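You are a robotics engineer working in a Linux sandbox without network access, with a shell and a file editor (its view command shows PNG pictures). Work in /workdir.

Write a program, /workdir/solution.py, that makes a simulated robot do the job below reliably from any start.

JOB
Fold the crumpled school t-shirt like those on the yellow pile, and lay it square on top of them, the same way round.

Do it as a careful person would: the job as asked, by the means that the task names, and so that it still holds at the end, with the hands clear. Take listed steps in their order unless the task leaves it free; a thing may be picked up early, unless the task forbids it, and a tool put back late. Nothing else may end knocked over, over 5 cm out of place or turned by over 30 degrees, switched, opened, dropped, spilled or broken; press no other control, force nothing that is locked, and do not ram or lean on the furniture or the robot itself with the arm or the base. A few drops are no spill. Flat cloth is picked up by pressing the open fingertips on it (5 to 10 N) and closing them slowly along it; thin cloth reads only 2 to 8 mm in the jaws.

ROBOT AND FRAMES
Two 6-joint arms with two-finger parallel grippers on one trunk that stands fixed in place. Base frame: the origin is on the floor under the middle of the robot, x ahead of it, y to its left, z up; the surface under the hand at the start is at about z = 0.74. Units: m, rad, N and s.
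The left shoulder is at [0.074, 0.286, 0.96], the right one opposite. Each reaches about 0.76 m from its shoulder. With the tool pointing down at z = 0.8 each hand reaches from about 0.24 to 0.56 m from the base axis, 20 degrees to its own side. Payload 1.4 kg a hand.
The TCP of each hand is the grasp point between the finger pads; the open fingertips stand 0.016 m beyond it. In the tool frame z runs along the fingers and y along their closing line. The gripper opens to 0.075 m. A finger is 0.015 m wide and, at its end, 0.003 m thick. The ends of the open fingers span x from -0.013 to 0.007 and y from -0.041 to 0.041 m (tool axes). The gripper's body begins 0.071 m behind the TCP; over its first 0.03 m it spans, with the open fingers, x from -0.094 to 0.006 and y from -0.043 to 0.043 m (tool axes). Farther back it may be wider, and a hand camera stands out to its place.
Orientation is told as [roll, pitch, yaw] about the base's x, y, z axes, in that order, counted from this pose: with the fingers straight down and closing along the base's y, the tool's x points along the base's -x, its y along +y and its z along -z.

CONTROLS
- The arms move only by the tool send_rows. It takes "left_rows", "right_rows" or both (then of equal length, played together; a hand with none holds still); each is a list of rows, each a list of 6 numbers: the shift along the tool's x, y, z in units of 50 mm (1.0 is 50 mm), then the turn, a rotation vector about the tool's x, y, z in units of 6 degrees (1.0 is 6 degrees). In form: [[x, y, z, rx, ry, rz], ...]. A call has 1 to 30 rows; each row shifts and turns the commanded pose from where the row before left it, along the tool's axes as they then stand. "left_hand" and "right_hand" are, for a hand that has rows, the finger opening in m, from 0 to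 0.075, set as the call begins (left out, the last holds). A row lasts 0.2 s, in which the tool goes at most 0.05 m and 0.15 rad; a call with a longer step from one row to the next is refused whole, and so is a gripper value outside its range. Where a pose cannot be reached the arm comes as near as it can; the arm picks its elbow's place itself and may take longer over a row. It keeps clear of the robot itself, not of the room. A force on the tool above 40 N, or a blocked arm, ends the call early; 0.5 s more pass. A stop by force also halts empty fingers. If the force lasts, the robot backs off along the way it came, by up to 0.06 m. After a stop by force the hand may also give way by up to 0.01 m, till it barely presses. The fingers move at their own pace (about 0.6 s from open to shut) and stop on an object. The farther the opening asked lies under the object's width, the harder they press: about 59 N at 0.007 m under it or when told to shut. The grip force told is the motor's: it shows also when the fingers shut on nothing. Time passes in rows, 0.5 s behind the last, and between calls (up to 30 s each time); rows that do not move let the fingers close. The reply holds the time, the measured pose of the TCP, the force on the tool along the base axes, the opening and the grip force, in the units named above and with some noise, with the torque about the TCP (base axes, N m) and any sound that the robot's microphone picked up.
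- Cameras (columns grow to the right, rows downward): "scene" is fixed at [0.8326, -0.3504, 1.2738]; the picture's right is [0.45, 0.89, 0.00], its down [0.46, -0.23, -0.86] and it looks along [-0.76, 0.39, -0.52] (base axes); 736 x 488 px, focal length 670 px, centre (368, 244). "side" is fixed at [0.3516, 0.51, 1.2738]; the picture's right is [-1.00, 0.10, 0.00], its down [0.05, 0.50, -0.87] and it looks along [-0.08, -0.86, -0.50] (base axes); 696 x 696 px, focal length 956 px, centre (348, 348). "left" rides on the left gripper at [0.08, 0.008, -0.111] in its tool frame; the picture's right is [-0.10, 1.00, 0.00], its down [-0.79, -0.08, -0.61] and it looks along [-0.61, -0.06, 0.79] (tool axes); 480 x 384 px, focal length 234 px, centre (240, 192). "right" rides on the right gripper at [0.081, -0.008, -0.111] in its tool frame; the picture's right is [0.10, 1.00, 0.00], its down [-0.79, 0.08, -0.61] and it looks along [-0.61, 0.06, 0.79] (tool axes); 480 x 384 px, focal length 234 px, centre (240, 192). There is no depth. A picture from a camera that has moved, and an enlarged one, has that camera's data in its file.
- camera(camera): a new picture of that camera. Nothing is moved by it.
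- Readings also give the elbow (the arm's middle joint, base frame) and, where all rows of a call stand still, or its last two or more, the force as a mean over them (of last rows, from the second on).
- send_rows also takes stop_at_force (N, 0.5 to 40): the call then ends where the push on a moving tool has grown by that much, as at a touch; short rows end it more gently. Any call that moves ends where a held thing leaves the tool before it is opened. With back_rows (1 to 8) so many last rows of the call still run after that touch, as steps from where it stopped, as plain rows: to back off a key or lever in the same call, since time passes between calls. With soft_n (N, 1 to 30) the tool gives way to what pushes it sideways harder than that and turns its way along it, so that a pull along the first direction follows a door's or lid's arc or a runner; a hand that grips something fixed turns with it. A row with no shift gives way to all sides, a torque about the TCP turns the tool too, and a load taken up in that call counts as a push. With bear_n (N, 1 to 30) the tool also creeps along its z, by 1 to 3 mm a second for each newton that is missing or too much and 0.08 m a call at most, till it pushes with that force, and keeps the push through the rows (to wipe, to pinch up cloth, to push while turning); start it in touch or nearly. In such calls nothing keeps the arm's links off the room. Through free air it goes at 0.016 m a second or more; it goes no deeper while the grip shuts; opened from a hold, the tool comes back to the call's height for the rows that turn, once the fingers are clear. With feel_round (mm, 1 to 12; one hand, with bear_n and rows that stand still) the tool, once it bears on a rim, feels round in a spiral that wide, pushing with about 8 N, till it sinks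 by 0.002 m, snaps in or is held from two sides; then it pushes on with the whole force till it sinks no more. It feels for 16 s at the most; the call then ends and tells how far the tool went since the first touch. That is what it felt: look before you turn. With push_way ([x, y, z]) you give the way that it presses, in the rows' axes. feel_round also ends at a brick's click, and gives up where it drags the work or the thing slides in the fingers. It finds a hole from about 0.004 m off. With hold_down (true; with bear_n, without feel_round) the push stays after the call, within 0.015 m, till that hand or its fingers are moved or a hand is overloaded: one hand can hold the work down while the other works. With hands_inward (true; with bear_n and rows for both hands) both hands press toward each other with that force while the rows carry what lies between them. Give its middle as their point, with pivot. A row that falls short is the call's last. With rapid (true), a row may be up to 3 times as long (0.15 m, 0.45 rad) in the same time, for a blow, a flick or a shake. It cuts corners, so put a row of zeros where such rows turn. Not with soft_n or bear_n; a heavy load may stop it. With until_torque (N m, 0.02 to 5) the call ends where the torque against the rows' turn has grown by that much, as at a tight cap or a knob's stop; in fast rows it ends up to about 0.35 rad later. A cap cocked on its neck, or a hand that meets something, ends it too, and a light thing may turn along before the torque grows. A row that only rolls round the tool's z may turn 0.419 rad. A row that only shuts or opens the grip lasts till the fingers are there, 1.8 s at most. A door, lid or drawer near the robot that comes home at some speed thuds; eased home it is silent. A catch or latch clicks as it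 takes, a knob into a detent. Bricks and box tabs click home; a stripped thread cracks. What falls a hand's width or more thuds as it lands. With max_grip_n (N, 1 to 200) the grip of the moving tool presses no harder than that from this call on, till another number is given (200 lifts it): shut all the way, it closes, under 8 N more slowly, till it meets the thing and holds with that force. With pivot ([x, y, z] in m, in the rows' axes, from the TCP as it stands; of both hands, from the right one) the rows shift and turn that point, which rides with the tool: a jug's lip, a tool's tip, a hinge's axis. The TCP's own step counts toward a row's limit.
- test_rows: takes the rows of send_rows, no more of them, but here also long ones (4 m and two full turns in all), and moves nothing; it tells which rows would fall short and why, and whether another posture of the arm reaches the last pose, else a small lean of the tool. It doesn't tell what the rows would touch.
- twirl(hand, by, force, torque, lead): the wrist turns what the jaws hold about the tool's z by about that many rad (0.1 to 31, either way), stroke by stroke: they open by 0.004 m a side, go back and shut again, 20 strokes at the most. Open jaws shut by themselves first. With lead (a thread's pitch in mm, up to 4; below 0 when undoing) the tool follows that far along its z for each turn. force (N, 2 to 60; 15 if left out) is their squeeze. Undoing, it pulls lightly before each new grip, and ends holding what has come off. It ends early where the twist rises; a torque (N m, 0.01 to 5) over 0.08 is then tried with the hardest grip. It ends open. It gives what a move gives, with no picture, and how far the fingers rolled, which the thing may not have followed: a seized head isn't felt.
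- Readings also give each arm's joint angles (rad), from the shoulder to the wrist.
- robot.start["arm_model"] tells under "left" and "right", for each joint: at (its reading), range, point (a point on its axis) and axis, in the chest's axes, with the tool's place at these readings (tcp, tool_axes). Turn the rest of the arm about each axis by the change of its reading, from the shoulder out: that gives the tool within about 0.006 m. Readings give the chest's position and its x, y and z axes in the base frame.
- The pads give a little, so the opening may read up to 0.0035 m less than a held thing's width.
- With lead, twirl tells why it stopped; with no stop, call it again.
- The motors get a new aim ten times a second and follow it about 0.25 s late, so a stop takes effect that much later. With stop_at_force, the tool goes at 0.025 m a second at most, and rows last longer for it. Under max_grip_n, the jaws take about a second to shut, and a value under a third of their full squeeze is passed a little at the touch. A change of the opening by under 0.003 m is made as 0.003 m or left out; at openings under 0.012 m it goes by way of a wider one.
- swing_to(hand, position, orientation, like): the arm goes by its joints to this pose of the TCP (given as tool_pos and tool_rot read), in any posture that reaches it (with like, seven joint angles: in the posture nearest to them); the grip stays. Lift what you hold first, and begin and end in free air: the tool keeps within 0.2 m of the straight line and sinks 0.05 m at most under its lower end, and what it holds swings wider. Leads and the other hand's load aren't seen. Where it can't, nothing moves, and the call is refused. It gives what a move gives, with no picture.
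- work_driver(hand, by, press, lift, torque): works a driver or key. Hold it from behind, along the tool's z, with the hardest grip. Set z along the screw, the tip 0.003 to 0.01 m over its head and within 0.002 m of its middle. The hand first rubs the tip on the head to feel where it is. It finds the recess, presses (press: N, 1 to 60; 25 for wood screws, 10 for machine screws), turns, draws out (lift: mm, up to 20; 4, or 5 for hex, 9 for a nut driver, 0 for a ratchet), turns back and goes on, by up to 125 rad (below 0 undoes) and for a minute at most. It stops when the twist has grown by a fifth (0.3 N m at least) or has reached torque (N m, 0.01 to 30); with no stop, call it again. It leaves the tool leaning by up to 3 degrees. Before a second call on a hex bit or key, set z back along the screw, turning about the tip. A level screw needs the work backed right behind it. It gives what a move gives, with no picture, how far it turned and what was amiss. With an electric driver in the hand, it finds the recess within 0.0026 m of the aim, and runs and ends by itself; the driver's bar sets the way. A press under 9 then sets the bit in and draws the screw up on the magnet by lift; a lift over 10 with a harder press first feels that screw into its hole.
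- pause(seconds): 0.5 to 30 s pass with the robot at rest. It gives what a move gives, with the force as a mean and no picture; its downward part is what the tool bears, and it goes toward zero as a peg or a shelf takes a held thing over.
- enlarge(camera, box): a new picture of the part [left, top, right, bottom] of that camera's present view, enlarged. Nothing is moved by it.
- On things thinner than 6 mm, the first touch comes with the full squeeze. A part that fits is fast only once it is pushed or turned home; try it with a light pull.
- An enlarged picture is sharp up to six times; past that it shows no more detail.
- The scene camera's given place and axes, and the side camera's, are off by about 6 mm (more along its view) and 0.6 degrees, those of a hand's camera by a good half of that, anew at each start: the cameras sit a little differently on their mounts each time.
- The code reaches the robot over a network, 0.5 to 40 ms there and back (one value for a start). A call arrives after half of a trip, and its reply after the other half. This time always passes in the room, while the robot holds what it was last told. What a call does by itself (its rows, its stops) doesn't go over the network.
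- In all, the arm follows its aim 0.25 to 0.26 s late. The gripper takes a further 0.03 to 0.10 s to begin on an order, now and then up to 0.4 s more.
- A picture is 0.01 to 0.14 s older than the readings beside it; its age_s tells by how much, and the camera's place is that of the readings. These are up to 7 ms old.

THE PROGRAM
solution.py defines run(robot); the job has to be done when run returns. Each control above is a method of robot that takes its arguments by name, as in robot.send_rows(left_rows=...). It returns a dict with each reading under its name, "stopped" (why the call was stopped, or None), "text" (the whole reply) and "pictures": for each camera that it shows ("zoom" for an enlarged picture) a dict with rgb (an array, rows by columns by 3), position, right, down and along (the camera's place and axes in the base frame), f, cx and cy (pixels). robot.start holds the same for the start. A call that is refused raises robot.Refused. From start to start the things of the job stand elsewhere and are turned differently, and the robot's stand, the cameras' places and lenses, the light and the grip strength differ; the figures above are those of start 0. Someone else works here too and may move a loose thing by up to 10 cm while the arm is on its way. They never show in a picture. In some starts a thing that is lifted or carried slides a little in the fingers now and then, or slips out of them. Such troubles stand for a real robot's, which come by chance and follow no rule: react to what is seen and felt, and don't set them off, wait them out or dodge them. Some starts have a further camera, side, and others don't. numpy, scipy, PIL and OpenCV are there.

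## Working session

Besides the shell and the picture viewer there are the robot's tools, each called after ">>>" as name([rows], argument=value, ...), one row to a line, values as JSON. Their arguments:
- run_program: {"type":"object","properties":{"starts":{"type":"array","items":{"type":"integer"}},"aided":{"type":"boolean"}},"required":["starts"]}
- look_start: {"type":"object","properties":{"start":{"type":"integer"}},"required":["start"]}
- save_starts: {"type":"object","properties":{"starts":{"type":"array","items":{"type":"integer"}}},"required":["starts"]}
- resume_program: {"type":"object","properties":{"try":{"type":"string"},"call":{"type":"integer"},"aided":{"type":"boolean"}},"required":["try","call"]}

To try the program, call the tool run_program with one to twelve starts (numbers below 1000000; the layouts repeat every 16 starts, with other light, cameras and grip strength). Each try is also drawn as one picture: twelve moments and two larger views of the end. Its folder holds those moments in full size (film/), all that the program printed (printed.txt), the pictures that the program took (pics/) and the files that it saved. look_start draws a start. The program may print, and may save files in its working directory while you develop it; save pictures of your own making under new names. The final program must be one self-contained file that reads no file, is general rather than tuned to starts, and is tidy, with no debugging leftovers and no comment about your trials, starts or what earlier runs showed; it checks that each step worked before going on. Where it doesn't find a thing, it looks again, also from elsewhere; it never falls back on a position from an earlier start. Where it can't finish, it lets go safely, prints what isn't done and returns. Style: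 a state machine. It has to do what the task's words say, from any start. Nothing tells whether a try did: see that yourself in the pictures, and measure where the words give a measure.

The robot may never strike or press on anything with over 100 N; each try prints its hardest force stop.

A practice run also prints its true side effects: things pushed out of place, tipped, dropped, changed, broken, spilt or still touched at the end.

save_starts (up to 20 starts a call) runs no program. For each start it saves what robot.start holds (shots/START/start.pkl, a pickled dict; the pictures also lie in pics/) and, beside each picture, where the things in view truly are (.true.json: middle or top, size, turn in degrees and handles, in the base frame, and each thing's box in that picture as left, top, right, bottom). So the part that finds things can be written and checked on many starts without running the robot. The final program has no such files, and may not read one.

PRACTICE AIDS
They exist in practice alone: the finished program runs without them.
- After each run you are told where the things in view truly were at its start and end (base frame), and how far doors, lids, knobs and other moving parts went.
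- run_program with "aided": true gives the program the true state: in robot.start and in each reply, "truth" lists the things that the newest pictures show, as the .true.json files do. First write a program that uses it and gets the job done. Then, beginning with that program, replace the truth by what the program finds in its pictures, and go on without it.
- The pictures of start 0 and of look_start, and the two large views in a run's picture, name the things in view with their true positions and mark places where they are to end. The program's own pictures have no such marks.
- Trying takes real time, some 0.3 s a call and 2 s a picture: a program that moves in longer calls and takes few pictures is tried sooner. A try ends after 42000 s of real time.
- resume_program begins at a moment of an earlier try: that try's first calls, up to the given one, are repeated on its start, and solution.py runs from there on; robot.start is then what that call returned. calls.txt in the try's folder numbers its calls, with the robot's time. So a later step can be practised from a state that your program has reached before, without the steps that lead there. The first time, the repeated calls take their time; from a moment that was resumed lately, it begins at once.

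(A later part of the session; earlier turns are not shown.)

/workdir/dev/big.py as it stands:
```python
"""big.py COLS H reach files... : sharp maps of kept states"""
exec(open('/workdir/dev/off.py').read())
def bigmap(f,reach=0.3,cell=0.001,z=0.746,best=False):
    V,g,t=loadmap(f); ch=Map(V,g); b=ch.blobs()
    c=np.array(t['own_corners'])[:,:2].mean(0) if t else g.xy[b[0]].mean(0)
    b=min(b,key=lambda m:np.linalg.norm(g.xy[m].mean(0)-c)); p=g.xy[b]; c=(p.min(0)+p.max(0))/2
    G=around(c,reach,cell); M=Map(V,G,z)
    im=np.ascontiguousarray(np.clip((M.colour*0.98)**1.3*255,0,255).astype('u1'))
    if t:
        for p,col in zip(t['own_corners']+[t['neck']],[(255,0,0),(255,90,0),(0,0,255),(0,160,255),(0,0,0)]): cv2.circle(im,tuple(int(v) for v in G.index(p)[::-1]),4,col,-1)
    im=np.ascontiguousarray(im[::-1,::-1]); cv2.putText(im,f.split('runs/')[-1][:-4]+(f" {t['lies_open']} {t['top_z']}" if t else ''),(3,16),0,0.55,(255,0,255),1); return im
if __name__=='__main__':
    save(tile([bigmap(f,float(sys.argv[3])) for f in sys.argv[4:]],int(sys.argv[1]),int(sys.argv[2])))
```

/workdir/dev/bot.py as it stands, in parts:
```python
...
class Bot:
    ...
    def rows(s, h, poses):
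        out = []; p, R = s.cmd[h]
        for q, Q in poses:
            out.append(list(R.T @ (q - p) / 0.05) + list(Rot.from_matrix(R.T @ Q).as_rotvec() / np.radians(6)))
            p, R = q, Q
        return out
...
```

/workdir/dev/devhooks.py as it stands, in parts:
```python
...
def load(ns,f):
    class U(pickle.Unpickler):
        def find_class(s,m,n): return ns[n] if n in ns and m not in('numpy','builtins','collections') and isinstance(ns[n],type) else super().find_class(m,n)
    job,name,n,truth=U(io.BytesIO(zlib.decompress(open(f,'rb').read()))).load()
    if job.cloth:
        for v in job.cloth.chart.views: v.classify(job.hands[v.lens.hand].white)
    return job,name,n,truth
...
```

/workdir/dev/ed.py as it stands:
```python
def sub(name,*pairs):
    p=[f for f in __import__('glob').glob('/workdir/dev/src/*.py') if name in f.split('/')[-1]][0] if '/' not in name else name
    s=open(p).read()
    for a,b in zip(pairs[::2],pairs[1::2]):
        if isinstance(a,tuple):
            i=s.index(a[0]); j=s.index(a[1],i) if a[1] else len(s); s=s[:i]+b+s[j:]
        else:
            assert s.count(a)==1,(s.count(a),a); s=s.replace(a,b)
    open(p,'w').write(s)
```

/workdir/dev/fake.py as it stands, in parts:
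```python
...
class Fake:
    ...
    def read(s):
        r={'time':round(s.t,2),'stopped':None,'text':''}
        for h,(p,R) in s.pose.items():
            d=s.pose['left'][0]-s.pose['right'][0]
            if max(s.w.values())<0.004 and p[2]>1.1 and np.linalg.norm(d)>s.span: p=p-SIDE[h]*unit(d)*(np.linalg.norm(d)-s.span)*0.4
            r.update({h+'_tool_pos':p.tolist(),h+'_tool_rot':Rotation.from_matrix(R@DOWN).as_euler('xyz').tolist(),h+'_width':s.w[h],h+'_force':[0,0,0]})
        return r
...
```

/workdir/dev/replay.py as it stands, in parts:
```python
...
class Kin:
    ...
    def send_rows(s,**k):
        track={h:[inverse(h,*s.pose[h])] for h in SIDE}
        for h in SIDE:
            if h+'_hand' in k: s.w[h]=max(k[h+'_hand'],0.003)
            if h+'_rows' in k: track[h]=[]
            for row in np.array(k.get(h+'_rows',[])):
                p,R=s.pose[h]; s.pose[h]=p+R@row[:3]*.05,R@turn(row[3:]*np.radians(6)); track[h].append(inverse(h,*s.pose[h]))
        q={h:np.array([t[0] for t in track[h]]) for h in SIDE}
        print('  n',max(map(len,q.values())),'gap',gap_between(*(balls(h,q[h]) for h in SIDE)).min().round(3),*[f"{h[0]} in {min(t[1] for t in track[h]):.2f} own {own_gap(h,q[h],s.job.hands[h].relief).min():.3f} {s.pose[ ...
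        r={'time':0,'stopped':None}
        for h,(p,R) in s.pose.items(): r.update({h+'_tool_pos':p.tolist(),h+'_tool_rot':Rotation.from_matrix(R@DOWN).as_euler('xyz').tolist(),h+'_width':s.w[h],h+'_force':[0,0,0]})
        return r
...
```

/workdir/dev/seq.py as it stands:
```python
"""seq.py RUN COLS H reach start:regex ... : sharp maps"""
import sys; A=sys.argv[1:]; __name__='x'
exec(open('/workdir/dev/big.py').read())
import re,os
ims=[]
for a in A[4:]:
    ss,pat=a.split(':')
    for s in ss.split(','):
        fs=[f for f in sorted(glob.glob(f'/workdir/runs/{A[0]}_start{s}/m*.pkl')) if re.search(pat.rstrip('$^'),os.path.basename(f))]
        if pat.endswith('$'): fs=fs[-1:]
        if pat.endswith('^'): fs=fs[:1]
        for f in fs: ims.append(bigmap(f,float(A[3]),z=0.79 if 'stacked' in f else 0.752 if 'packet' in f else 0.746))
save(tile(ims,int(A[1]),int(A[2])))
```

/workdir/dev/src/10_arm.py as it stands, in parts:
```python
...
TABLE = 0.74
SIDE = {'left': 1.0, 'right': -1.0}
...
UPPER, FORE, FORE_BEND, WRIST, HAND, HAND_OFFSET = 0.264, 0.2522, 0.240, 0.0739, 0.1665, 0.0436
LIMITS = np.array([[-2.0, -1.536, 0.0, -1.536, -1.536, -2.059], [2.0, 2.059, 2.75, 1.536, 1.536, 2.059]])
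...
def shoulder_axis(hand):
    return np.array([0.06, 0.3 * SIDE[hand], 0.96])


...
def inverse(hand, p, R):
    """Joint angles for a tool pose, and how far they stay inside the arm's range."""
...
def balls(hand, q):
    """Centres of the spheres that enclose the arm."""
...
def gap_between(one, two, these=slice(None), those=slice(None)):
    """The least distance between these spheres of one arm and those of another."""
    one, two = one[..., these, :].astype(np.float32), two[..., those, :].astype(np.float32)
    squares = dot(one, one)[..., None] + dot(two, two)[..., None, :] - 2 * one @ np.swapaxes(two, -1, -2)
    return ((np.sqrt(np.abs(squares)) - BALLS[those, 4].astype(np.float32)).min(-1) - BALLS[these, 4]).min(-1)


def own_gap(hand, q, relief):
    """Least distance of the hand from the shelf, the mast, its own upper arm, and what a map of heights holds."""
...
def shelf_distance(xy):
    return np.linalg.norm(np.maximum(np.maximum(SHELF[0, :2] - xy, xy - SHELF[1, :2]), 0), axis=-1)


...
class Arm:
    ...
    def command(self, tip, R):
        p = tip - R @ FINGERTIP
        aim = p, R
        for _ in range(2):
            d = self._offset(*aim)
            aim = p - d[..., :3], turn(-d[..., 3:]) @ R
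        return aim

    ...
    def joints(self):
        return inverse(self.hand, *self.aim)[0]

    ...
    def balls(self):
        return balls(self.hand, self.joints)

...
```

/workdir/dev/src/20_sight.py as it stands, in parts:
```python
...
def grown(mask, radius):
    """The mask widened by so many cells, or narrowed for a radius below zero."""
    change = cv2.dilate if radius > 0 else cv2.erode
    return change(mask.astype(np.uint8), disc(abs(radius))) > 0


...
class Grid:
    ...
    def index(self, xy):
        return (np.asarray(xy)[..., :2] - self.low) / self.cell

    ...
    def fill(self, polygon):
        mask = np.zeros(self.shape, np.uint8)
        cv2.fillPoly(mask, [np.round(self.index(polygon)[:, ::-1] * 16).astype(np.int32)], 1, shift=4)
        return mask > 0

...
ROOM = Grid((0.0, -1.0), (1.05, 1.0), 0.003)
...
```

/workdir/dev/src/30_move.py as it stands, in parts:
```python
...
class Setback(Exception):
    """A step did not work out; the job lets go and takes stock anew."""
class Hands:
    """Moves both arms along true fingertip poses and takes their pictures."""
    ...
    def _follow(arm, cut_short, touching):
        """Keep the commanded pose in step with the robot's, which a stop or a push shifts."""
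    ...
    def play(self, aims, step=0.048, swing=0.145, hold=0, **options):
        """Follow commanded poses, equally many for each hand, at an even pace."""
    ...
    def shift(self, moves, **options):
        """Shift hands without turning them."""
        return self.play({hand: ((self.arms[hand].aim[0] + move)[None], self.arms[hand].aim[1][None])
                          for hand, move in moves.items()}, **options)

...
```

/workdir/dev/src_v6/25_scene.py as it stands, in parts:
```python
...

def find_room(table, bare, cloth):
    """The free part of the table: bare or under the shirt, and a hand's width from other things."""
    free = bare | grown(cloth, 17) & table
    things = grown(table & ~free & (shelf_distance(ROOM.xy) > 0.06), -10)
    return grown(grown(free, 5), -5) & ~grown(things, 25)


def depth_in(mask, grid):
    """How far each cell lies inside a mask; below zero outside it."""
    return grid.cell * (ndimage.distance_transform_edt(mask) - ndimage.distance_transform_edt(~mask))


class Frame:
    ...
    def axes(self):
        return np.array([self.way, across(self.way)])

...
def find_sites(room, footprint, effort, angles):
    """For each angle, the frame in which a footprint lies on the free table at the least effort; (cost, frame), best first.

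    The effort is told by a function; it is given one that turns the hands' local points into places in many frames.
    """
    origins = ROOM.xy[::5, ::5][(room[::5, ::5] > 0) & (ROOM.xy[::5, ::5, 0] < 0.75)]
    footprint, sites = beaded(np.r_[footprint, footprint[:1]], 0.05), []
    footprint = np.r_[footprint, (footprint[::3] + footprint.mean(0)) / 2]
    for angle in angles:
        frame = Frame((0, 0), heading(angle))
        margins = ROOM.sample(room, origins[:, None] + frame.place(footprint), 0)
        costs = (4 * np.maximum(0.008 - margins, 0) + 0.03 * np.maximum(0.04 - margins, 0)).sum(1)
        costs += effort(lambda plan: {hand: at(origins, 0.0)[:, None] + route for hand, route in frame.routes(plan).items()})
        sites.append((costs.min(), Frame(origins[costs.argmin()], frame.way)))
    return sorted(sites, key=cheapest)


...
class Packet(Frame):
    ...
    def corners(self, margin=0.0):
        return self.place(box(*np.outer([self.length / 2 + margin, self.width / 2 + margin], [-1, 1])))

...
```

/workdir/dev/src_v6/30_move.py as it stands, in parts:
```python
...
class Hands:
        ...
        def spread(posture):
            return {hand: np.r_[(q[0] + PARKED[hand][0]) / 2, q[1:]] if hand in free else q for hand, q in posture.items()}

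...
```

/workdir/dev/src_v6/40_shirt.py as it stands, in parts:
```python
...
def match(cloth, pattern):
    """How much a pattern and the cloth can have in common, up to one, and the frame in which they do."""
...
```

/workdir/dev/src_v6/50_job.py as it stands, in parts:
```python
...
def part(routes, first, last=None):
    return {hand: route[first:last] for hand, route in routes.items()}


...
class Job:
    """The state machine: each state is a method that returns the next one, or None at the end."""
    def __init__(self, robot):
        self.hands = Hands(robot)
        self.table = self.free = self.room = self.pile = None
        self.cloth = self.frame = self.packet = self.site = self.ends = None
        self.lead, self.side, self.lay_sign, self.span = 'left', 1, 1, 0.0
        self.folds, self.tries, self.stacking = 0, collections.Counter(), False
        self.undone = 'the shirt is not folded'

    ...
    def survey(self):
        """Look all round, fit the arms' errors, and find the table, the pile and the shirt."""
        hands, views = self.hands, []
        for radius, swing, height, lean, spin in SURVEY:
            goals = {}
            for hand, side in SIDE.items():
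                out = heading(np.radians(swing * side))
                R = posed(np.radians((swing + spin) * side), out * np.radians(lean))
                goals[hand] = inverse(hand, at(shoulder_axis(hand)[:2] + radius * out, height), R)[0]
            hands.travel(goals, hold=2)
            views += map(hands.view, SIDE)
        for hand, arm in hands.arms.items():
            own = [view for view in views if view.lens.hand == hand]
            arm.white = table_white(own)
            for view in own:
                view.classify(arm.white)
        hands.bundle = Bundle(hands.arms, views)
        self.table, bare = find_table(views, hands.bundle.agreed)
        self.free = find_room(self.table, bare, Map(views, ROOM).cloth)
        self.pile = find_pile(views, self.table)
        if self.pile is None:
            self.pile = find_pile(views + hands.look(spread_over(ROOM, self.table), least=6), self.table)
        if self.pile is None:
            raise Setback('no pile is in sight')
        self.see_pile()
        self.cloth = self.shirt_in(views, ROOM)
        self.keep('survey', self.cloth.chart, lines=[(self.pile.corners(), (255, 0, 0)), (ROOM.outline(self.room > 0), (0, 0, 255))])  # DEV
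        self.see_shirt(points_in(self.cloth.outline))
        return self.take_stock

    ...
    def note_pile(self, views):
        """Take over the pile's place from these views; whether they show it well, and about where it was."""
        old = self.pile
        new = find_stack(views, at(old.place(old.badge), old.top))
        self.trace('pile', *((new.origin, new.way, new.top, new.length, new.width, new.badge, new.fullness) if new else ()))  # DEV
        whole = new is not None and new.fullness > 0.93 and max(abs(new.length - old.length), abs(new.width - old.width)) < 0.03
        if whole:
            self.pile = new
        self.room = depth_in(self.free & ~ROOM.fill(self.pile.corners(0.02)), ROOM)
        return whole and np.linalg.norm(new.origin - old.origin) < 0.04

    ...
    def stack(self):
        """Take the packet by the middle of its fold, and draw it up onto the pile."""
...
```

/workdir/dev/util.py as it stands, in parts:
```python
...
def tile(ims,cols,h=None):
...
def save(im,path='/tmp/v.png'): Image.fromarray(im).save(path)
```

```bash
cd /workdir; export OMP_NUM_THREADS=1; sed -n 42,57p runs/026_start5/log.txt | cut -c1-260; python - <<'EOF'
import sys,glob; sys.path.insert(0,'/workdir/dev'); import devhooks,numpy as np
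ns={'__name__':'solution'}; exec(''.join(open(f).read() for f in sorted(glob.glob('/workdir/dev/src_v6/*.py'))),ns); globals().update({k:v for k,v in ns.items() if k!='__name__'})
Hands.trace=Job.trace=lambda *a:None
job=devhooks.load(ns,'/workdir/runs/026_start5/state_0060_spread.z')[0]
class Stop(Exception): pass
def send(self,aims,**k):
    print(self['right'].joints,self['right'].aim[0],self['right'].read[0],inverse('right',*self['right'].read)[0])
    q,ins=inverse('right',*aims['right']); print(np.c_[aims['right'][0],q,ins][:8]); raise Stop
Hands.send=send
try: job.spread()
except Stop: pass
EOF
```

```text
   55 84.5s dt3.8 real115 l n16 tip[ 0.33  -0.007  1.191] lag[ 0.  1. -0.] F[0.6, -0.7, 2.2] w0.0751 ['rapid', 'left_hand'] 
[56 84s 1472] trail right [ 0.42 -0.1 ] [ 0.5   -0.866] tip [ 0.001 -0.097]
[56 84s 1472] trail truth [[0.492, -0.167, 0.754], [0.4, -0.149, 0.742], [0.438, -0.137, 0.753], [0.597, -0.322, 0.94]] [0.601, -0.292, 0.795] 0.31 0.964 {0.77: [0.405, -0.665, -89.0], 0.75: [0.415, -0.66, -91.0]}
   57 87.3s dt2.8 real77 l n9 tip[ 0.337 -0.149  0.813] lag[1. 1. 3.] F[-4.3, 6.9, -0.4] w0.0401 ['rapid', 'left_hand'] 
   58 88.4s dt1.1 real34 l n3 tip[ 0.337 -0.151  0.749] lag[ 1. -1.  4.] F[-3.9, 5.9, 6.6] w0.0401 [] 
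   59 89.4s dt1.0 real28 l n2 tip[ 0.337 -0.151  0.749] lag[ 1. -1.  4.] F[-0.1, 0.1, 8.5] w0.0401 ['bear_n'] 
   60 91.1s dt1.7 real65 l n1 tip[ 0.337 -0.155  0.749] lag[ 1. -5.  6.] F[1.2, -2.5, 7.0] w0.0044 ['max_grip_n', 'left_hand'] 
[60 91s 1677] STATE spread
   61 93.0s dt1.9 real72 l n14 tip[ 0.32  -0.135  0.916] lag[  69. -115. -297.] F[-1.0, 1.2, -2.9] w0.0044 | r n14 tip[ 0.582 -0.35   1.046] lag[ 288.   39. -176.] F[-0.7, 0.6, -6.1] w0.0041 [] [('right hand out of reach, approached as far as the arm can', 'ro
[61 93s 1749] SETBACK spread a move fell short
[61 93s 1749] STATE recover
   62 94.2s dt1.2 real42 l n1 tip[ 0.321 -0.134  0.917] lag[1. 1. 1.] F[1.7, -1.6, -0.3] w0.0748 ['left_hand'] 
[62 94s 1792] STATE start_afresh
[62 94s 1792] STATE trail
   63 97.0s dt2.8 real90 r n28 tip[ 0.453 -0.116  1.274] lag[-126.  220.  349.] F[-3.1, 0.0, -8.2] w0.0037 [] [('right hand out of reach, approached as far as the arm can', 'row 8 (row 8: joint 4 at its end (1 is at the shoulder); short by 0.024 m and 0.052 ra
[63 97s 1882] SETBACK trail a move fell short
[-0.135  0.77   0.793  1.343 -0.028  1.965] [ 0.581 -0.335  0.981] [ 0.583 -0.335  0.98 ] [-0.136  0.778  0.782  1.344 -0.027  1.965]
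[[ 0.576 -0.337  1.007 -0.144  0.679  0.863  1.302 -0.013  1.971  0.088]
 [ 0.572 -0.338  1.032 -0.149  0.672  0.78   1.373 -0.011  1.981  0.078]
 [ 0.563 -0.341  1.057 -0.16   0.57   0.869  1.317 -0.005  1.944  0.115]
 [ 0.544 -0.346  1.079 -0.181  0.565  0.772  1.419 -0.003  1.787  0.117]
 [ 0.524 -0.351  1.105 -0.203  0.418  0.919  1.357  0.005  1.809  0.179]
 [ 0.505 -0.357  1.128 -0.224  0.345  0.933  1.39   0.009  1.846  0.146]
 [ 0.486 -0.362  1.15  -0.246  0.288  0.925  1.432  0.012  1.847  0.104]
 [ 0.462 -0.365  1.166 -0.279  0.128  1.103  1.315  0.027  1.729  0.221]]
```

```bash
cd /workdir; for s in 0 2 7 8 15; do echo "start $s"; grep -E "survey truth" runs/026_start$s/log.txt | sed 's/.*{/{/'; grep -E "packet truth" runs/026_start$s/log.txt | tail -1 | sed 's/^\[[^]]*\] //' | cut -c1-250;  grep -E "stacked truth" runs/026_start$s/log.txt | tail -1 | sed 's/^\[[^]]*\] //'; grep -E "\] packet \[" runs/026_start$s/log.txt | cut -c1-140; done
```

```text
start 0
{0.77: [0.355, -0.465, -89.0], 0.75: [0.365, -0.461, -91.0]}
packet truth [[0.612, -0.398, 0.741], [0.57, -0.519, 0.744], [0.652, -0.44, 0.745], [0.626, -0.475, 0.754]] [0.719, -0.45, 0.742] 0.31 0.781 {0.77: [0.355, -0.465, -89.0], 0.75: [0.365, -0.461, -91.0]}
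stacked truth [[0.436, -0.403, 0.786], [0.44, -0.562, 0.786], [0.413, -0.453, 0.788], [0.38, -0.486, 0.786]] [0.472, -0.474, 0.784] 0.3 0.831 {0.77: [0.355, -0.465, -89.0], 0.75: [0.365, -0.461, -91.0]}
[97 174s 3148] packet [0.381 0.059] [-0.199  0.98 ] [0.419 0.191 0.997 0.013] [ 0.076 -0.004] 0.751999999999998
[114 203s 3598] packet [ 0.4   -0.043] [-0.216  0.976] [0.221 0.202 0.997 0.012] [-0.025 -0.006] 0.764899573611332
[123 221s 3920] packet [ 0.61  -0.454] [0.996 0.087] [0.224 0.203 0.989 0.01 ] [-0.027 -0.009] 0.7575117119749702
start 2
{0.77: [0.305, -0.415, -89.0], 0.75: [0.315, -0.411, -91.0]}
packet truth [[0.502, -0.368, 0.741], [0.5, -0.461, 0.741], [0.573, -0.406, 0.745], [0.58, -0.458, 0.741]] [0.645, -0.414, 0.742] 0.27 0.79 {0.77: [0.305, -0.415, -89.0], 0.75: [0.315, -0.411, -91.0]}
stacked truth [[0.407, -0.356, 0.789], [0.396, -0.475, 0.792], [0.347, -0.408, 0.79], [0.351, -0.462, 0.788]] [0.408, -0.432, 0.783] 0.27 0.821 {0.77: [0.303, -0.415, -89.0], 0.75: [0.314, -0.41, -91.0]}
[119 217s 3933] packet [0.361 0.057] [-0.165  0.986] [0.42  0.171 0.993 0.013] [ 0.077 -0.004] 0.7520000000000044
[149 262s 4413] packet [ 0.37  -0.031] [-0.267  0.964] [0.216 0.186 0.999 0.013] [-0.026 -0.006] 0.7519999999999984
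[158 279s 4725] packet [ 0.54  -0.406] [0.948 0.317] [0.206 0.187 1.    0.012] [-0.024 -0.005] 0.7567911673572508
[167 292s 4885] packet [ 0.542 -0.41 ] [0.97  0.242] [0.208 0.187 0.996 0.011] [-0.023 -0.007] 0.7565270913951698
[176 304s 5048] packet [ 0.541 -0.415] [0.996 0.087] [0.208 0.188 0.996 0.013] [-0.022 -0.005] 0.7565992640517135
start 7
{0.77: [0.405, -0.415, -89.0], 0.75: [0.415, -0.411, -91.0]}
packet truth [[0.644, -0.374, 0.741], [0.632, -0.468, 0.744], [0.688, -0.379, 0.759], [0.702, -0.428, 0.741]] [0.757, -0.42, 0.742] 0.29 0.778 {0.77: [0.405, -0.415, -89.0], 0.75: [0.415, -0.411, -91.0]}
stacked truth [[0.487, -0.363, 0.791], [0.483, -0.474, 0.793], [0.449, -0.371, 0.796], [0.475, -0.416, 0.787]] [0.517, -0.404, 0.783] 0.29 0.814 {0.77: [0.404, -0.415, -89.0], 0.75: [0.415, -0.411, -91.0]}
[101 194s 3620] packet [0.389 0.089] [0.225 0.974] [0.42  0.177 1.001 0.01 ] [0.082 0.007] 0.758223225622708
[121 235s 4252] packet [ 0.367 -0.013] [0.225 0.974] [0.219 0.199 0.995 0.011] [-0.017  0.004] 0.7588635750992913
[130 253s 4533] packet [ 0.648 -0.41 ] [ 0.996 -0.087] [0.217 0.196 0.996 0.011] [-0.017  0.002] 0.754201316528943
start 8
{0.77: [0.405, -0.315, -89.0], 0.75: [0.415, -0.311, -91.0]}
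packet truth [[0.62, -0.295, 0.741], [0.67, -0.347, 0.746], [0.714, -0.287, 0.746], [0.697, -0.314, 0.747]] [0.776, -0.292, 0.742] 0.28 0.789 {0.77: [0.405, -0.315, -89.0], 0.75: [0.415, -0.311, -91.0]}
stacked truth [[0.499, -0.277, 0.783], [0.459, -0.353, 0.79], [0.486, -0.3, 0.794], [0.468, -0.325, 0.795]] [0.531, -0.323, 0.767] 0.27 0.833 {0.77: [0.396, -0.314, -90.0], 0.75: [0.414, -0.311, -92.0]}
[100 175s 3041] packet [0.378 0.091] [0.131 0.991] [0.4   0.171 0.954 0.013] [0.075 0.006] 0.7708048570386666
[118 210s 3435] packet [ 0.346 -0.021] [0.122 0.993] [0.231 0.177 0.994 0.013] [-0.019  0.001] 0.7805481057606602
[127 228s 3790] packet [ 0.665 -0.311] [0.994 0.113] [0.224 0.179 0.993 0.01 ] [-0.013 -0.003] 0.7649318356399407
start 15
{0.77: [0.305, -0.415, -89.0], 0.75: [0.315, -0.411, -91.0]}
packet truth [[0.598, -0.358, 0.741], [0.573, -0.453, 0.742], [0.605, -0.398, 0.756], [0.595, -0.431, 0.754]] [0.669, -0.415, 0.743] 0.3 0.778 {0.77: [0.305, -0.415, -89.0], 0.75: [0.315, -0.411, -91.0]}
stacked truth [[0.396, -0.384, 0.791], [0.366, -0.514, 0.784], [0.355, -0.41, 0.793], [0.34, -0.443, 0.788]] [0.413, -0.441, 0.783] 0.3 0.818 {0.77: [0.305, -0.414, -89.0], 0.75: [0.315, -0.411, -91.0]}
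[97 170s 3135] packet [0.374 0.06 ] [-0.208  0.978] [0.421 0.187 0.999 0.011] [0.08  0.002] 0.7520000000000013
[114 207s 3729] packet [ 0.396 -0.052] [-0.25   0.968] [0.229 0.197 1.    0.012] [-0.016 -0.001] 0.7589103106904808
[123 223s 4032] packet [ 0.561 -0.416] [0.998 0.07 ] [0.215 0.197 0.996 0.011] [-0.017 -0.002] 0.7547380195663022
```

```bash
cd /workdir; python - <<'EOF'
import sys; sys.path.insert(0,'/workdir/dev')
from ed import sub
sub('00_head',"import itertools\n","import itertools\nimport re\n")
sub('10_arm',
"        return q, np.minimum(inside - 0.05, 10 * own_gap(self.hand, q, self.relief))",
"""        inside = np.minimum(inside, LIMITS[1, 3] - q[..., 3] - 0.06 / np.maximum(q[..., 2] - FORE_BEND, 0.25))
        return q, np.minimum(inside - 0.05, 10 * own_gap(self.hand, q, self.relief))""")
sub('30_move',
('''        """Play commanded poses, one a row,''','''        length ='''),
'''        """Play commanded poses, one a row, and check the hold; returns how many were played up to one that fell short."""
''',
("            short = any(","            self.trace_call"),
"""            short = re.search(r'out of reach.*?row (\\d+)', reply['text'])
""",
"self._follow(self.arms[hand], short or bool(reply['stopped']), touching)","self._follow(self.arms[hand], bool(short or reply['stopped']), touching)",
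("            if short and (missed","    @staticmethod"),
"""            if short:
                return first + int(short[1])
        return length

""",
"hold=0, **options):\n        \"\"\"Follow commanded poses, equally many for each hand, at an even pace.\"\"\"",
"hold=0, skips=4, **options):\n        \"\"\"Follow commanded poses, equally many for each hand, at an even pace; a few that fall short are skipped.\"\"\"",
("        return self.send({hand: (np.stack([np.interp","    def glide"),
'''        rows = {hand: (np.stack([np.interp(ticks, clock, column) for column in places.T], -1), Slerp(clock, turns)(ticks).as_matrix())
                for hand, (places, turns) in paths.items()}
        done = self.send(rows, **options)
        if done < len(ticks) - hold:
            if not skips:
                raise Setback('a move fell short')
            onwards = min(done + 1, len(ticks) - 1)
            self.play({hand: (places[onwards:], axes[onwards:]) for hand, (places, axes) in rows.items()},
                      step, swing, hold, skips - 1, **options)

''',
"        return self.play({hand: self.arms[hand].command(np.reshape(tips, (-1, 3)), np.reshape(axes, (-1, 3, 3)))\n                          for","        self.play({hand: self.arms[hand].command(np.reshape(tips, (-1, 3)), np.reshape(axes, (-1, 3, 3)))\n                   for",
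("    def shift(self","    def stay"),"",
"        return self.send({hand: tuple(np.repeat(part[None], rows, 0) for part in self.arms[hand].aim)\n                          for hand in hands}, **options)",
"        self.send({hand: tuple(np.repeat(part[None], rows, 0) for part in self.arms[hand].aim) for hand in hands}, **options)",
"return R[order], q[0, order], cost[order]","return R[order], q[:, order].swapaxes(0, 1), cost[order]",
"gaps = gap_between(balls(one, joints[0][:, None]), balls(two, joints[1][None]))","gaps = gap_between(balls(one, joints[0][:, None]), balls(two, joints[1][None])).min(-1, initial=1)",
"[part[:50] for part in","[part[:40] for part in")
EOF
grep -n "\.shift(" dev/src/*.py; grep -h "out of reach" runs/026_start5/calls.txt | head -2 | cut -c1-400; head -c 600 runs/026_start5/calls.txt; python - <<'EOF'
import sys; sys.path.insert(0,'/workdir/dev')
from util import *
from PIL import Image
import glob
ims=[np.array(Image.open(glob.glob(f'/workdir/runs/026_start{s}/m*_survey.png')[0])) for s in (1,3,5,9)]
save(tile(ims,2,350))
EOF
```

```text
1 1.8 s send_rows
2 1.8 s camera
3 1.9 s camera
4 3.8 s send_rows
5 3.8 s camera
6 3.9 s camera
7 5.6 s send_rows
8 5.6 s camera
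9 5.7 s camera
10 7.6 s send_rows
11 7.6 s camera
12 7.7 s camera
13 10.2 s send_rows
14 10.2 s camera
15 10.3 s camera
16 11.8 s send_rows
17 11.9 s camera
18 11.9 s camera
19 13.2 s send_rows
20 13.3 s camera
21 13.3 s camera
22 24.7 s send_rows
23 24.7 s camera
24 24.8 s camera
25 27.1 s send_rows
26 27.1 s camera
27 27.1 s camera
28 29.4 s send_rows
29 29.4 s camera
30 29.4 s camera
31 35.1 s send_rows
32 35.1 s camera
33 36.9 s send_rows
34 36.9 s camera
35 38.8Traceback (most recent call last):
  File "<stdin>", line 3, in <module>
  File "/workdir/dev/ed.py", line 8, in sub
    assert s.count(a)==1,(s.count(a),a); s=s.replace(a,b)
           ^^^^^^^^^^^^^
AssertionError: (0, 'import itertools\n')
```

View /tmp/v.png

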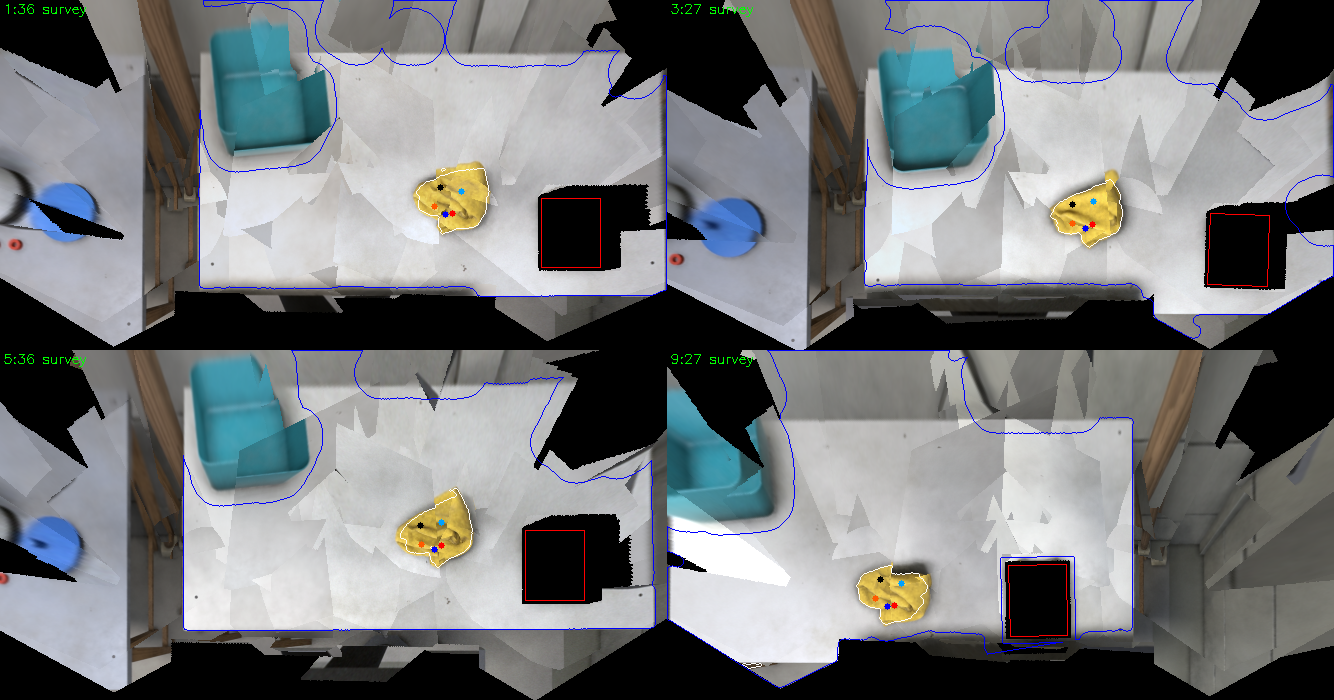

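```bash
cd /workdir; python - <<'EOF'
import sys; sys.path.insert(0,'/workdir/dev')
from ed import sub
sub('10_arm',"import itertools\n","import itertools\nimport re\n",
"        return q, np.minimum(inside - 0.05, 10 * own_gap(self.hand, q, self.relief))",
"""        inside = np.minimum(inside, LIMITS[1, 3] - q[..., 3] - 0.06 / np.maximum(q[..., 2] - FORE_BEND, 0.25))
        return q, np.minimum(inside - 0.05, 10 * own_gap(self.hand, q, self.relief))""")
sub('30_move',
('''        """Play commanded poses, one a row,''','''        length ='''),
'''        """Play commanded poses, one a row, and check the hold; returns how many were played up to one that fell short."""
''',
("            short = any(","            self.trace_call"),
"""            short = re.search(r'out of reach.*?row (\\d+)', reply['text'])
""",
"self._follow(self.arms[hand], short or bool(reply['stopped']), touching)","self._follow(self.arms[hand], bool(short or reply['stopped']), touching)",
("            if short and (missed","    @staticmethod"),
"""            if short:
                return first + int(short[1])
        return length

""",
"hold=0, **options):\n        \"\"\"Follow commanded poses, equally many for each hand, at an even pace.\"\"\"",
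"hold=0, skips=4, **options):\n        \"\"\"Follow commanded poses, equally many for each hand, at an even pace; a few that fall short are skipped.\"\"\"",
("        return self.send({hand: (np.stack([np.interp","    def glide"),
'''        rows = {hand: (np.stack([np.interp(ticks, clock, column) for column in places.T], -1), Slerp(clock, turns)(ticks).as_matrix())
                for hand, (places, turns) in paths.items()}
        done = self.send(rows, **options)
        if done < len(ticks) - hold:
            if not skips:
                raise Setback('a move fell short')
            onwards = min(done + 1, len(ticks) - 1)
            self.play({hand: (places[onwards:], axes[onwards:]) for hand, (places, axes) in rows.items()},
                      step, swing, hold, skips - 1, **options)

''',
"        return self.play({hand: self.arms[hand].command(np.reshape(tips, (-1, 3)), np.reshape(axes, (-1, 3, 3)))\n                          for","        self.play({hand: self.arms[hand].command(np.reshape(tips, (-1, 3)), np.reshape(axes, (-1, 3, 3)))\n                   for",
("    def shift(self","    def stay"),"",
"        return self.send({hand: tuple(np.repeat(part[None], rows, 0) for part in self.arms[hand].aim)\n                          for hand in hands}, **options)",
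"        self.send({hand: tuple(np.repeat(part[None], rows, 0) for part in self.arms[hand].aim) for hand in hands}, **options)",
"return R[order], q[0, order], cost[order]","return R[order], q[:, order].swapaxes(0, 1), cost[order]",
"gaps = gap_between(balls(one, joints[0][:, None]), balls(two, joints[1][None]))","gaps = gap_between(balls(one, joints[0][:, None]), balls(two, joints[1][None])).min(-1)",
"[part[:50] for part in","[part[:40] for part in")
sub('25_scene',
("def find_room(","def depth_in"),
'''def find_room(table, bare, cloth):
    """The free part of the table, bare or under the shirt, within reach and clear of other things; and those things."""
    free = bare | grown(cloth, 17) & table
    things = grown(grown(table & ~free & (shelf_distance(ROOM.xy) > 0.06), -10), 10)
    near = np.min([np.linalg.norm(ROOM.xy - shoulder_axis(hand)[:2], axis=-1) for hand in SIDE], 0) < 0.77
    return grown(grown(free, 5), -5) & near & ~grown(things, 22), things


''',
"costs = (4 * np.maximum(0.008 - margins, 0) + 0.03","costs = (8 * np.maximum(0.008 - margins, 0) + 0.03")
sub('50_job',
"self.table = self.free = self.room = self.pile = None","self.table = self.free = self.things = self.room = self.pile = None",
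"self.free = find_room(","self.free, self.things = find_room(",
"        self.room = depth_in(self.free & ~ROOM.fill(self.pile.corners(0.02)), ROOM)\n",
"""        self.room = depth_in(self.free & ~ROOM.fill(self.pile.corners(0.035)), ROOM)
        relief = np.where(ROOM.fill(self.pile.corners(0.02)), self.pile.top, TABLE)
        relief[grown(self.things, 10) & ~ROOM.fill(self.pile.corners(0.2))] = TABLE + 0.11
        for arm in self.hands.arms.values():
            arm.relief = relief
""")
sub('/workdir/dev/replay.py',"r={'time':0,'stopped':None}","r={'time':0,'stopped':None,'text':''}")
EOF
python dev/seq.py 026 6 250 0.34 '1,3,6,10:trail|stock' 2>&1 | tail -3; ls runs/026_start{1,3,6,10,11}/m*.png | sed 's/.*start//' | tr '\n' ' '
```

```text
1/m0036_survey.png 1/m0039_stock.png 1/m0047_trail.png 1/m0055_trail.png 1/m0069_stock.png 1/m0092_stock.png 1/m0100_trail.png 1/m0108_trail.png 1/m0127_stock.png 1/m0138_stock.png 1/m0146_trail.png 1/m0154_trail.png 1/m0171_stock.png 1/m0182_stock.png 1/m0203_stock.png 1/m0210_trail.png 1/m0218_trail.png 1/m0234_stock.png 1/m0245_stock.png 10/m0036_survey.png 10/m0039_stock.png 10/m0047_trail.png 10/m0055_trail.png 10/m0068_stock.png 10/m0081_stock.png 10/m0098_stock.png 10/m0106_trail.png 10/m0115_trail.png 10/m0134_stock.png 10/m0152_stock.png 10/m0163_stock.png 10/m0177_first.png 10/m0188_packet.png 10/m0209_packet.png 10/m0226_packet.png 10/m0235_packet.png 10/m0244_packet.png 10/m0254_packet.png 10/m0264_packet.png 10/m0274_packet.png 10/m0284_packet.png 11/m0027_survey.png 11/m0030_stock.png 11/m0038_trail.png 11/m0047_trail.png 11/m0061_stock.png 11/m0074_stock.png 11/m0085_trail.png 11/m0093_trail.png 11/m0107_stock.png 11/m0118_stock.png 11/m0132_first.png 11/m0143_packet.png 11/m0171_packet.png 11/m0171_stock.png 11/m0179_trail.png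 11/m0187_trail.png 11/m0201_stock.png 11/m0212_stock.png 11/m0220_trail.png 11/m0228_trail.png 3/m0027_survey.png 3/m0030_stock.png 3/m0038_trail.png 3/m0047_trail.png 3/m0060_stock.png 3/m0074_stock.png 3/m0089_stock.png 3/m0105_stock.png 3/m0113_trail.png 3/m0121_trail.png 3/m0137_stock.png 3/m0161_stock.png 3/m0169_trail.png 3/m0177_trail.png 3/m0196_stock.png 3/m0215_stock.png 3/m0223_trail.png 3/m0232_trail.png 3/m0249_stock.png 3/m0264_stock.png 6/m0027_survey.png 6/m0030_stock.png 6/m0040_trail.png 6/m0051_trail.png 6/m0065_stock.png 6/m0082_stock.png 6/m0099_stock.png 6/m0117_stock.png 6/m0125_trail.png 6/m0133_trail.png 6/m0147_stock.png 6/m0164_stock.png 6/m0182_stock.png 6/m0193_stock.png 6/m0204_first.png 6/m0215_packet.png 6/m0232_packet.png 6/m0252_packet.png 
```

View /tmp/v.png

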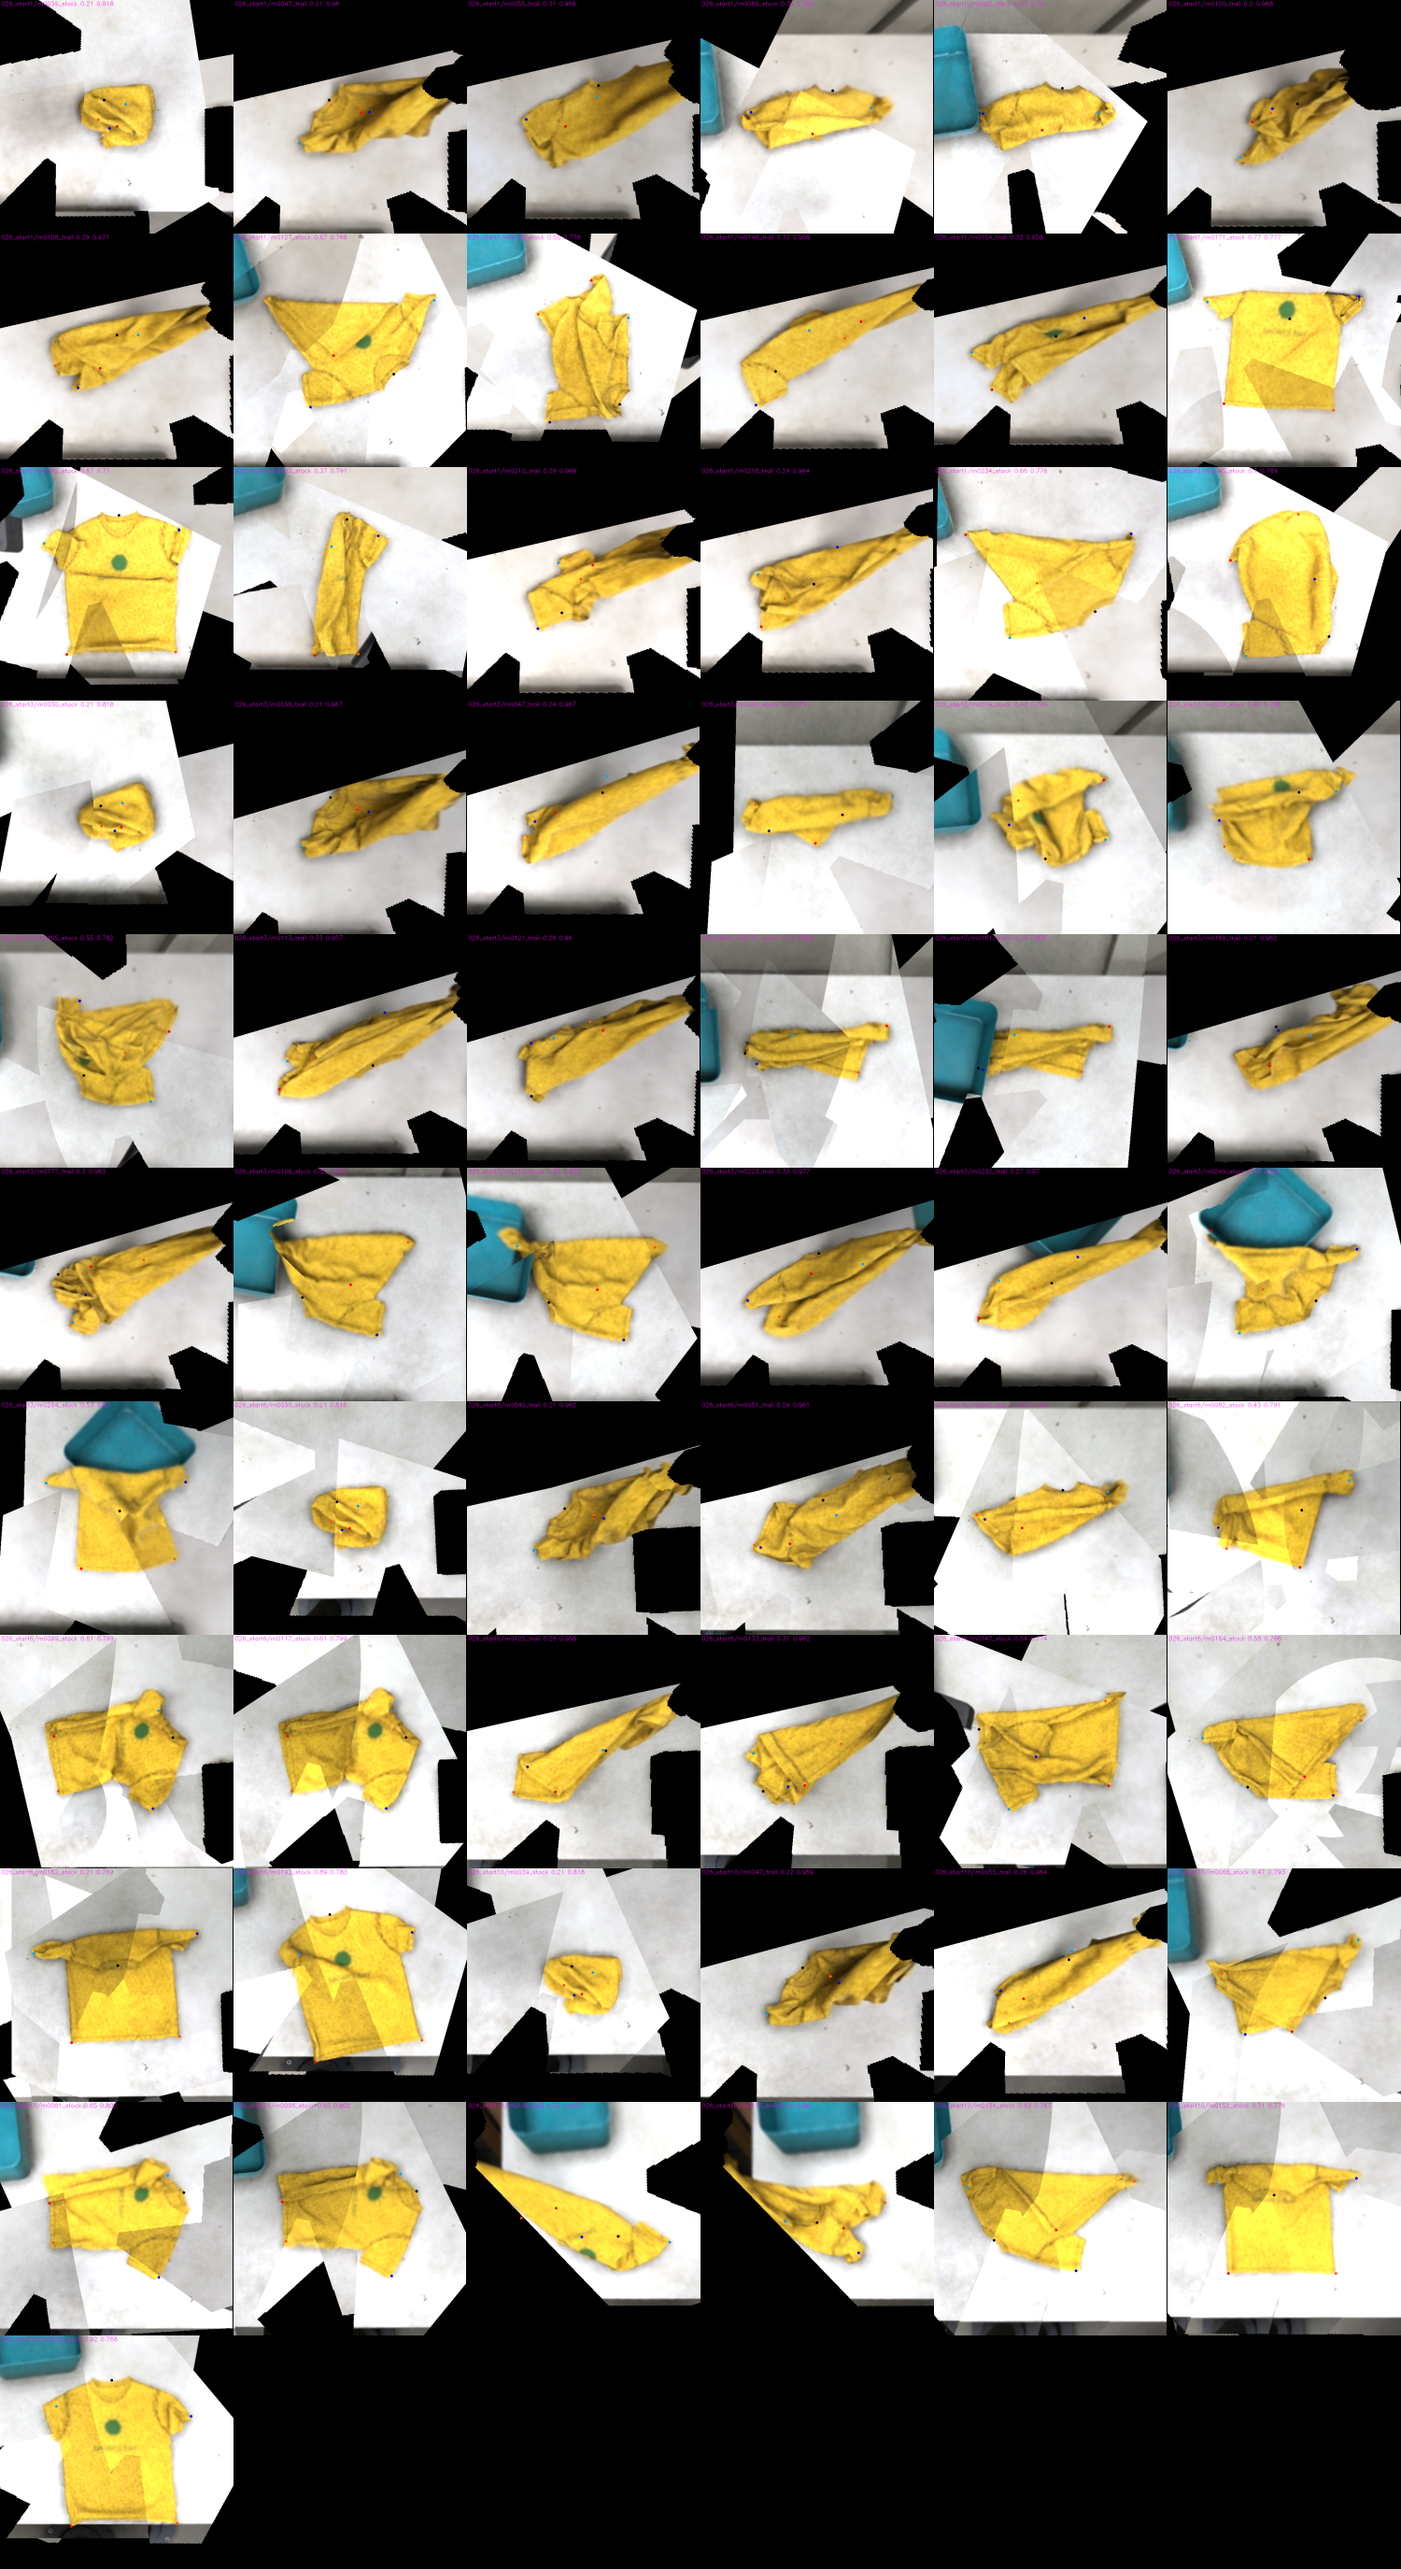

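```bash
cd /workdir; cat > dev/spreads.py <<'EOF'
import re,glob,sys,numpy as np
for d in sorted(glob.glob(f'/workdir/runs/{sys.argv[1]}_start*'),key=lambda d:int(d.split('start')[-1])):
    L=open(d+'/log.txt').read().split('\n'); out=[]; prev=''; lead=''
    for i,l in enumerate(L):
        m=re.search(r'\] trail (left|right)',l)
        if m: lead=m[1][0]
        m=re.search(r'STATE (\w+)',l)
        if m and m[1]!='spread': prev=m[1]
        m=re.search(r'\] spread ([0-9.]+)',l)
        if m:
            w=re.findall(r' w([0-9.]+)',L[i-1]); nx=next((x for x in L[i:] if re.search(r'\] stock [0-9]',x)),'stock 0 0'); f=re.search(r'stock (\S+) (\S+)',nx)
            n=re.match(r'\[(\d+)',nx); st=next((re.search(r'STATE (\w+)',x)[1] for x in L[L.index(nx):] if 'STATE' in x),'') if nx in L else ''
            out.append(f"{n and n[1]}:{prev[:6]}{lead if prev=='trail' else ''} {m[1]} w{'/'.join(str(round(float(x)*1e4)) for x in w)} B{f[2][:4]}>{st[5:8]}")
    print(d.split('start')[-1],' | '.join(out))
EOF
python dev/spreads.py 026
```

```text
0 64:traill 0.475 w27/34 B0.84>hem
1 69:trailr 0.377 w33/43 B0.41>cor | 127:trailr 0.464 w27/37 B0.72>hem | 171:trailr 0.46 w35/39 B0.90>hem | 234:trailr 0.507 w33/44 B0.71>hem
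2 61:trailr 0.411 w24/41 B0.88>hem | 86:turn_o 0.431 w24/36 B0.81>hem
3 60:trailr 0.395 w43/38 B0.36>cor | 74:take_c 0.308 w23/29 B0.51>cor | 89:take_c 0.348 w29/32 B0.60>cor | 105:take_c 0.401 w20/23 B0.64>tip | 137:trailr 0.376 w35/26 B0.30>cor | 196:trailr 0.47 w29/29 B0.62>cor | 249:trailr 0.468 w26/41 B0.51>cor | 264:take_c 0.487 w35/32 B0.67>cor
5 
6 65:trailr 0.403 w36/36 B0.43>cor | 82:take_c 0.408 w40/29 B0.52>cor | 99:take_c 0.356 w36/43 B0.68>cor | 147:trailr 0.416 w36/22 B0.66>cor | 164:take_c 0.509 w40/25 B0.66>cor | 182:take_c 0.497 w32/40 B0.83>hem
7 62:traill 0.415 w34/32 B0.80>hem
8 64:traill 0.451 w31/37 B0.85>hem
9 73:traill 0.442 w72/30 B0.62>cor | 89:take_c 0.403 w76/30 B0.72>hem | 269:traill 0.458 w30/30 B0.74>hem
10 68:trailr 0.406 w40/37 B0.56>cor | 81:take_c 0.345 w31/47 B0.70>hem | 134:traill 0.508 w37/31 B0.67>cor | 152:take_c 0.491 w22/31 B0.81>hem
11 61:trailr 0.312 w26/52 B0.25>cor | 74:take_c 0.225 w29/39 B0.23>cor | 107:take_c 0.171 w18/34 B0.81>hem | 107:traill 0.431 w39/36 B0.81>hem | 201:traill 0.437 w26/26 B0.76>hem
15 61:traill 0.478 w35/35 B0.83>hem
```

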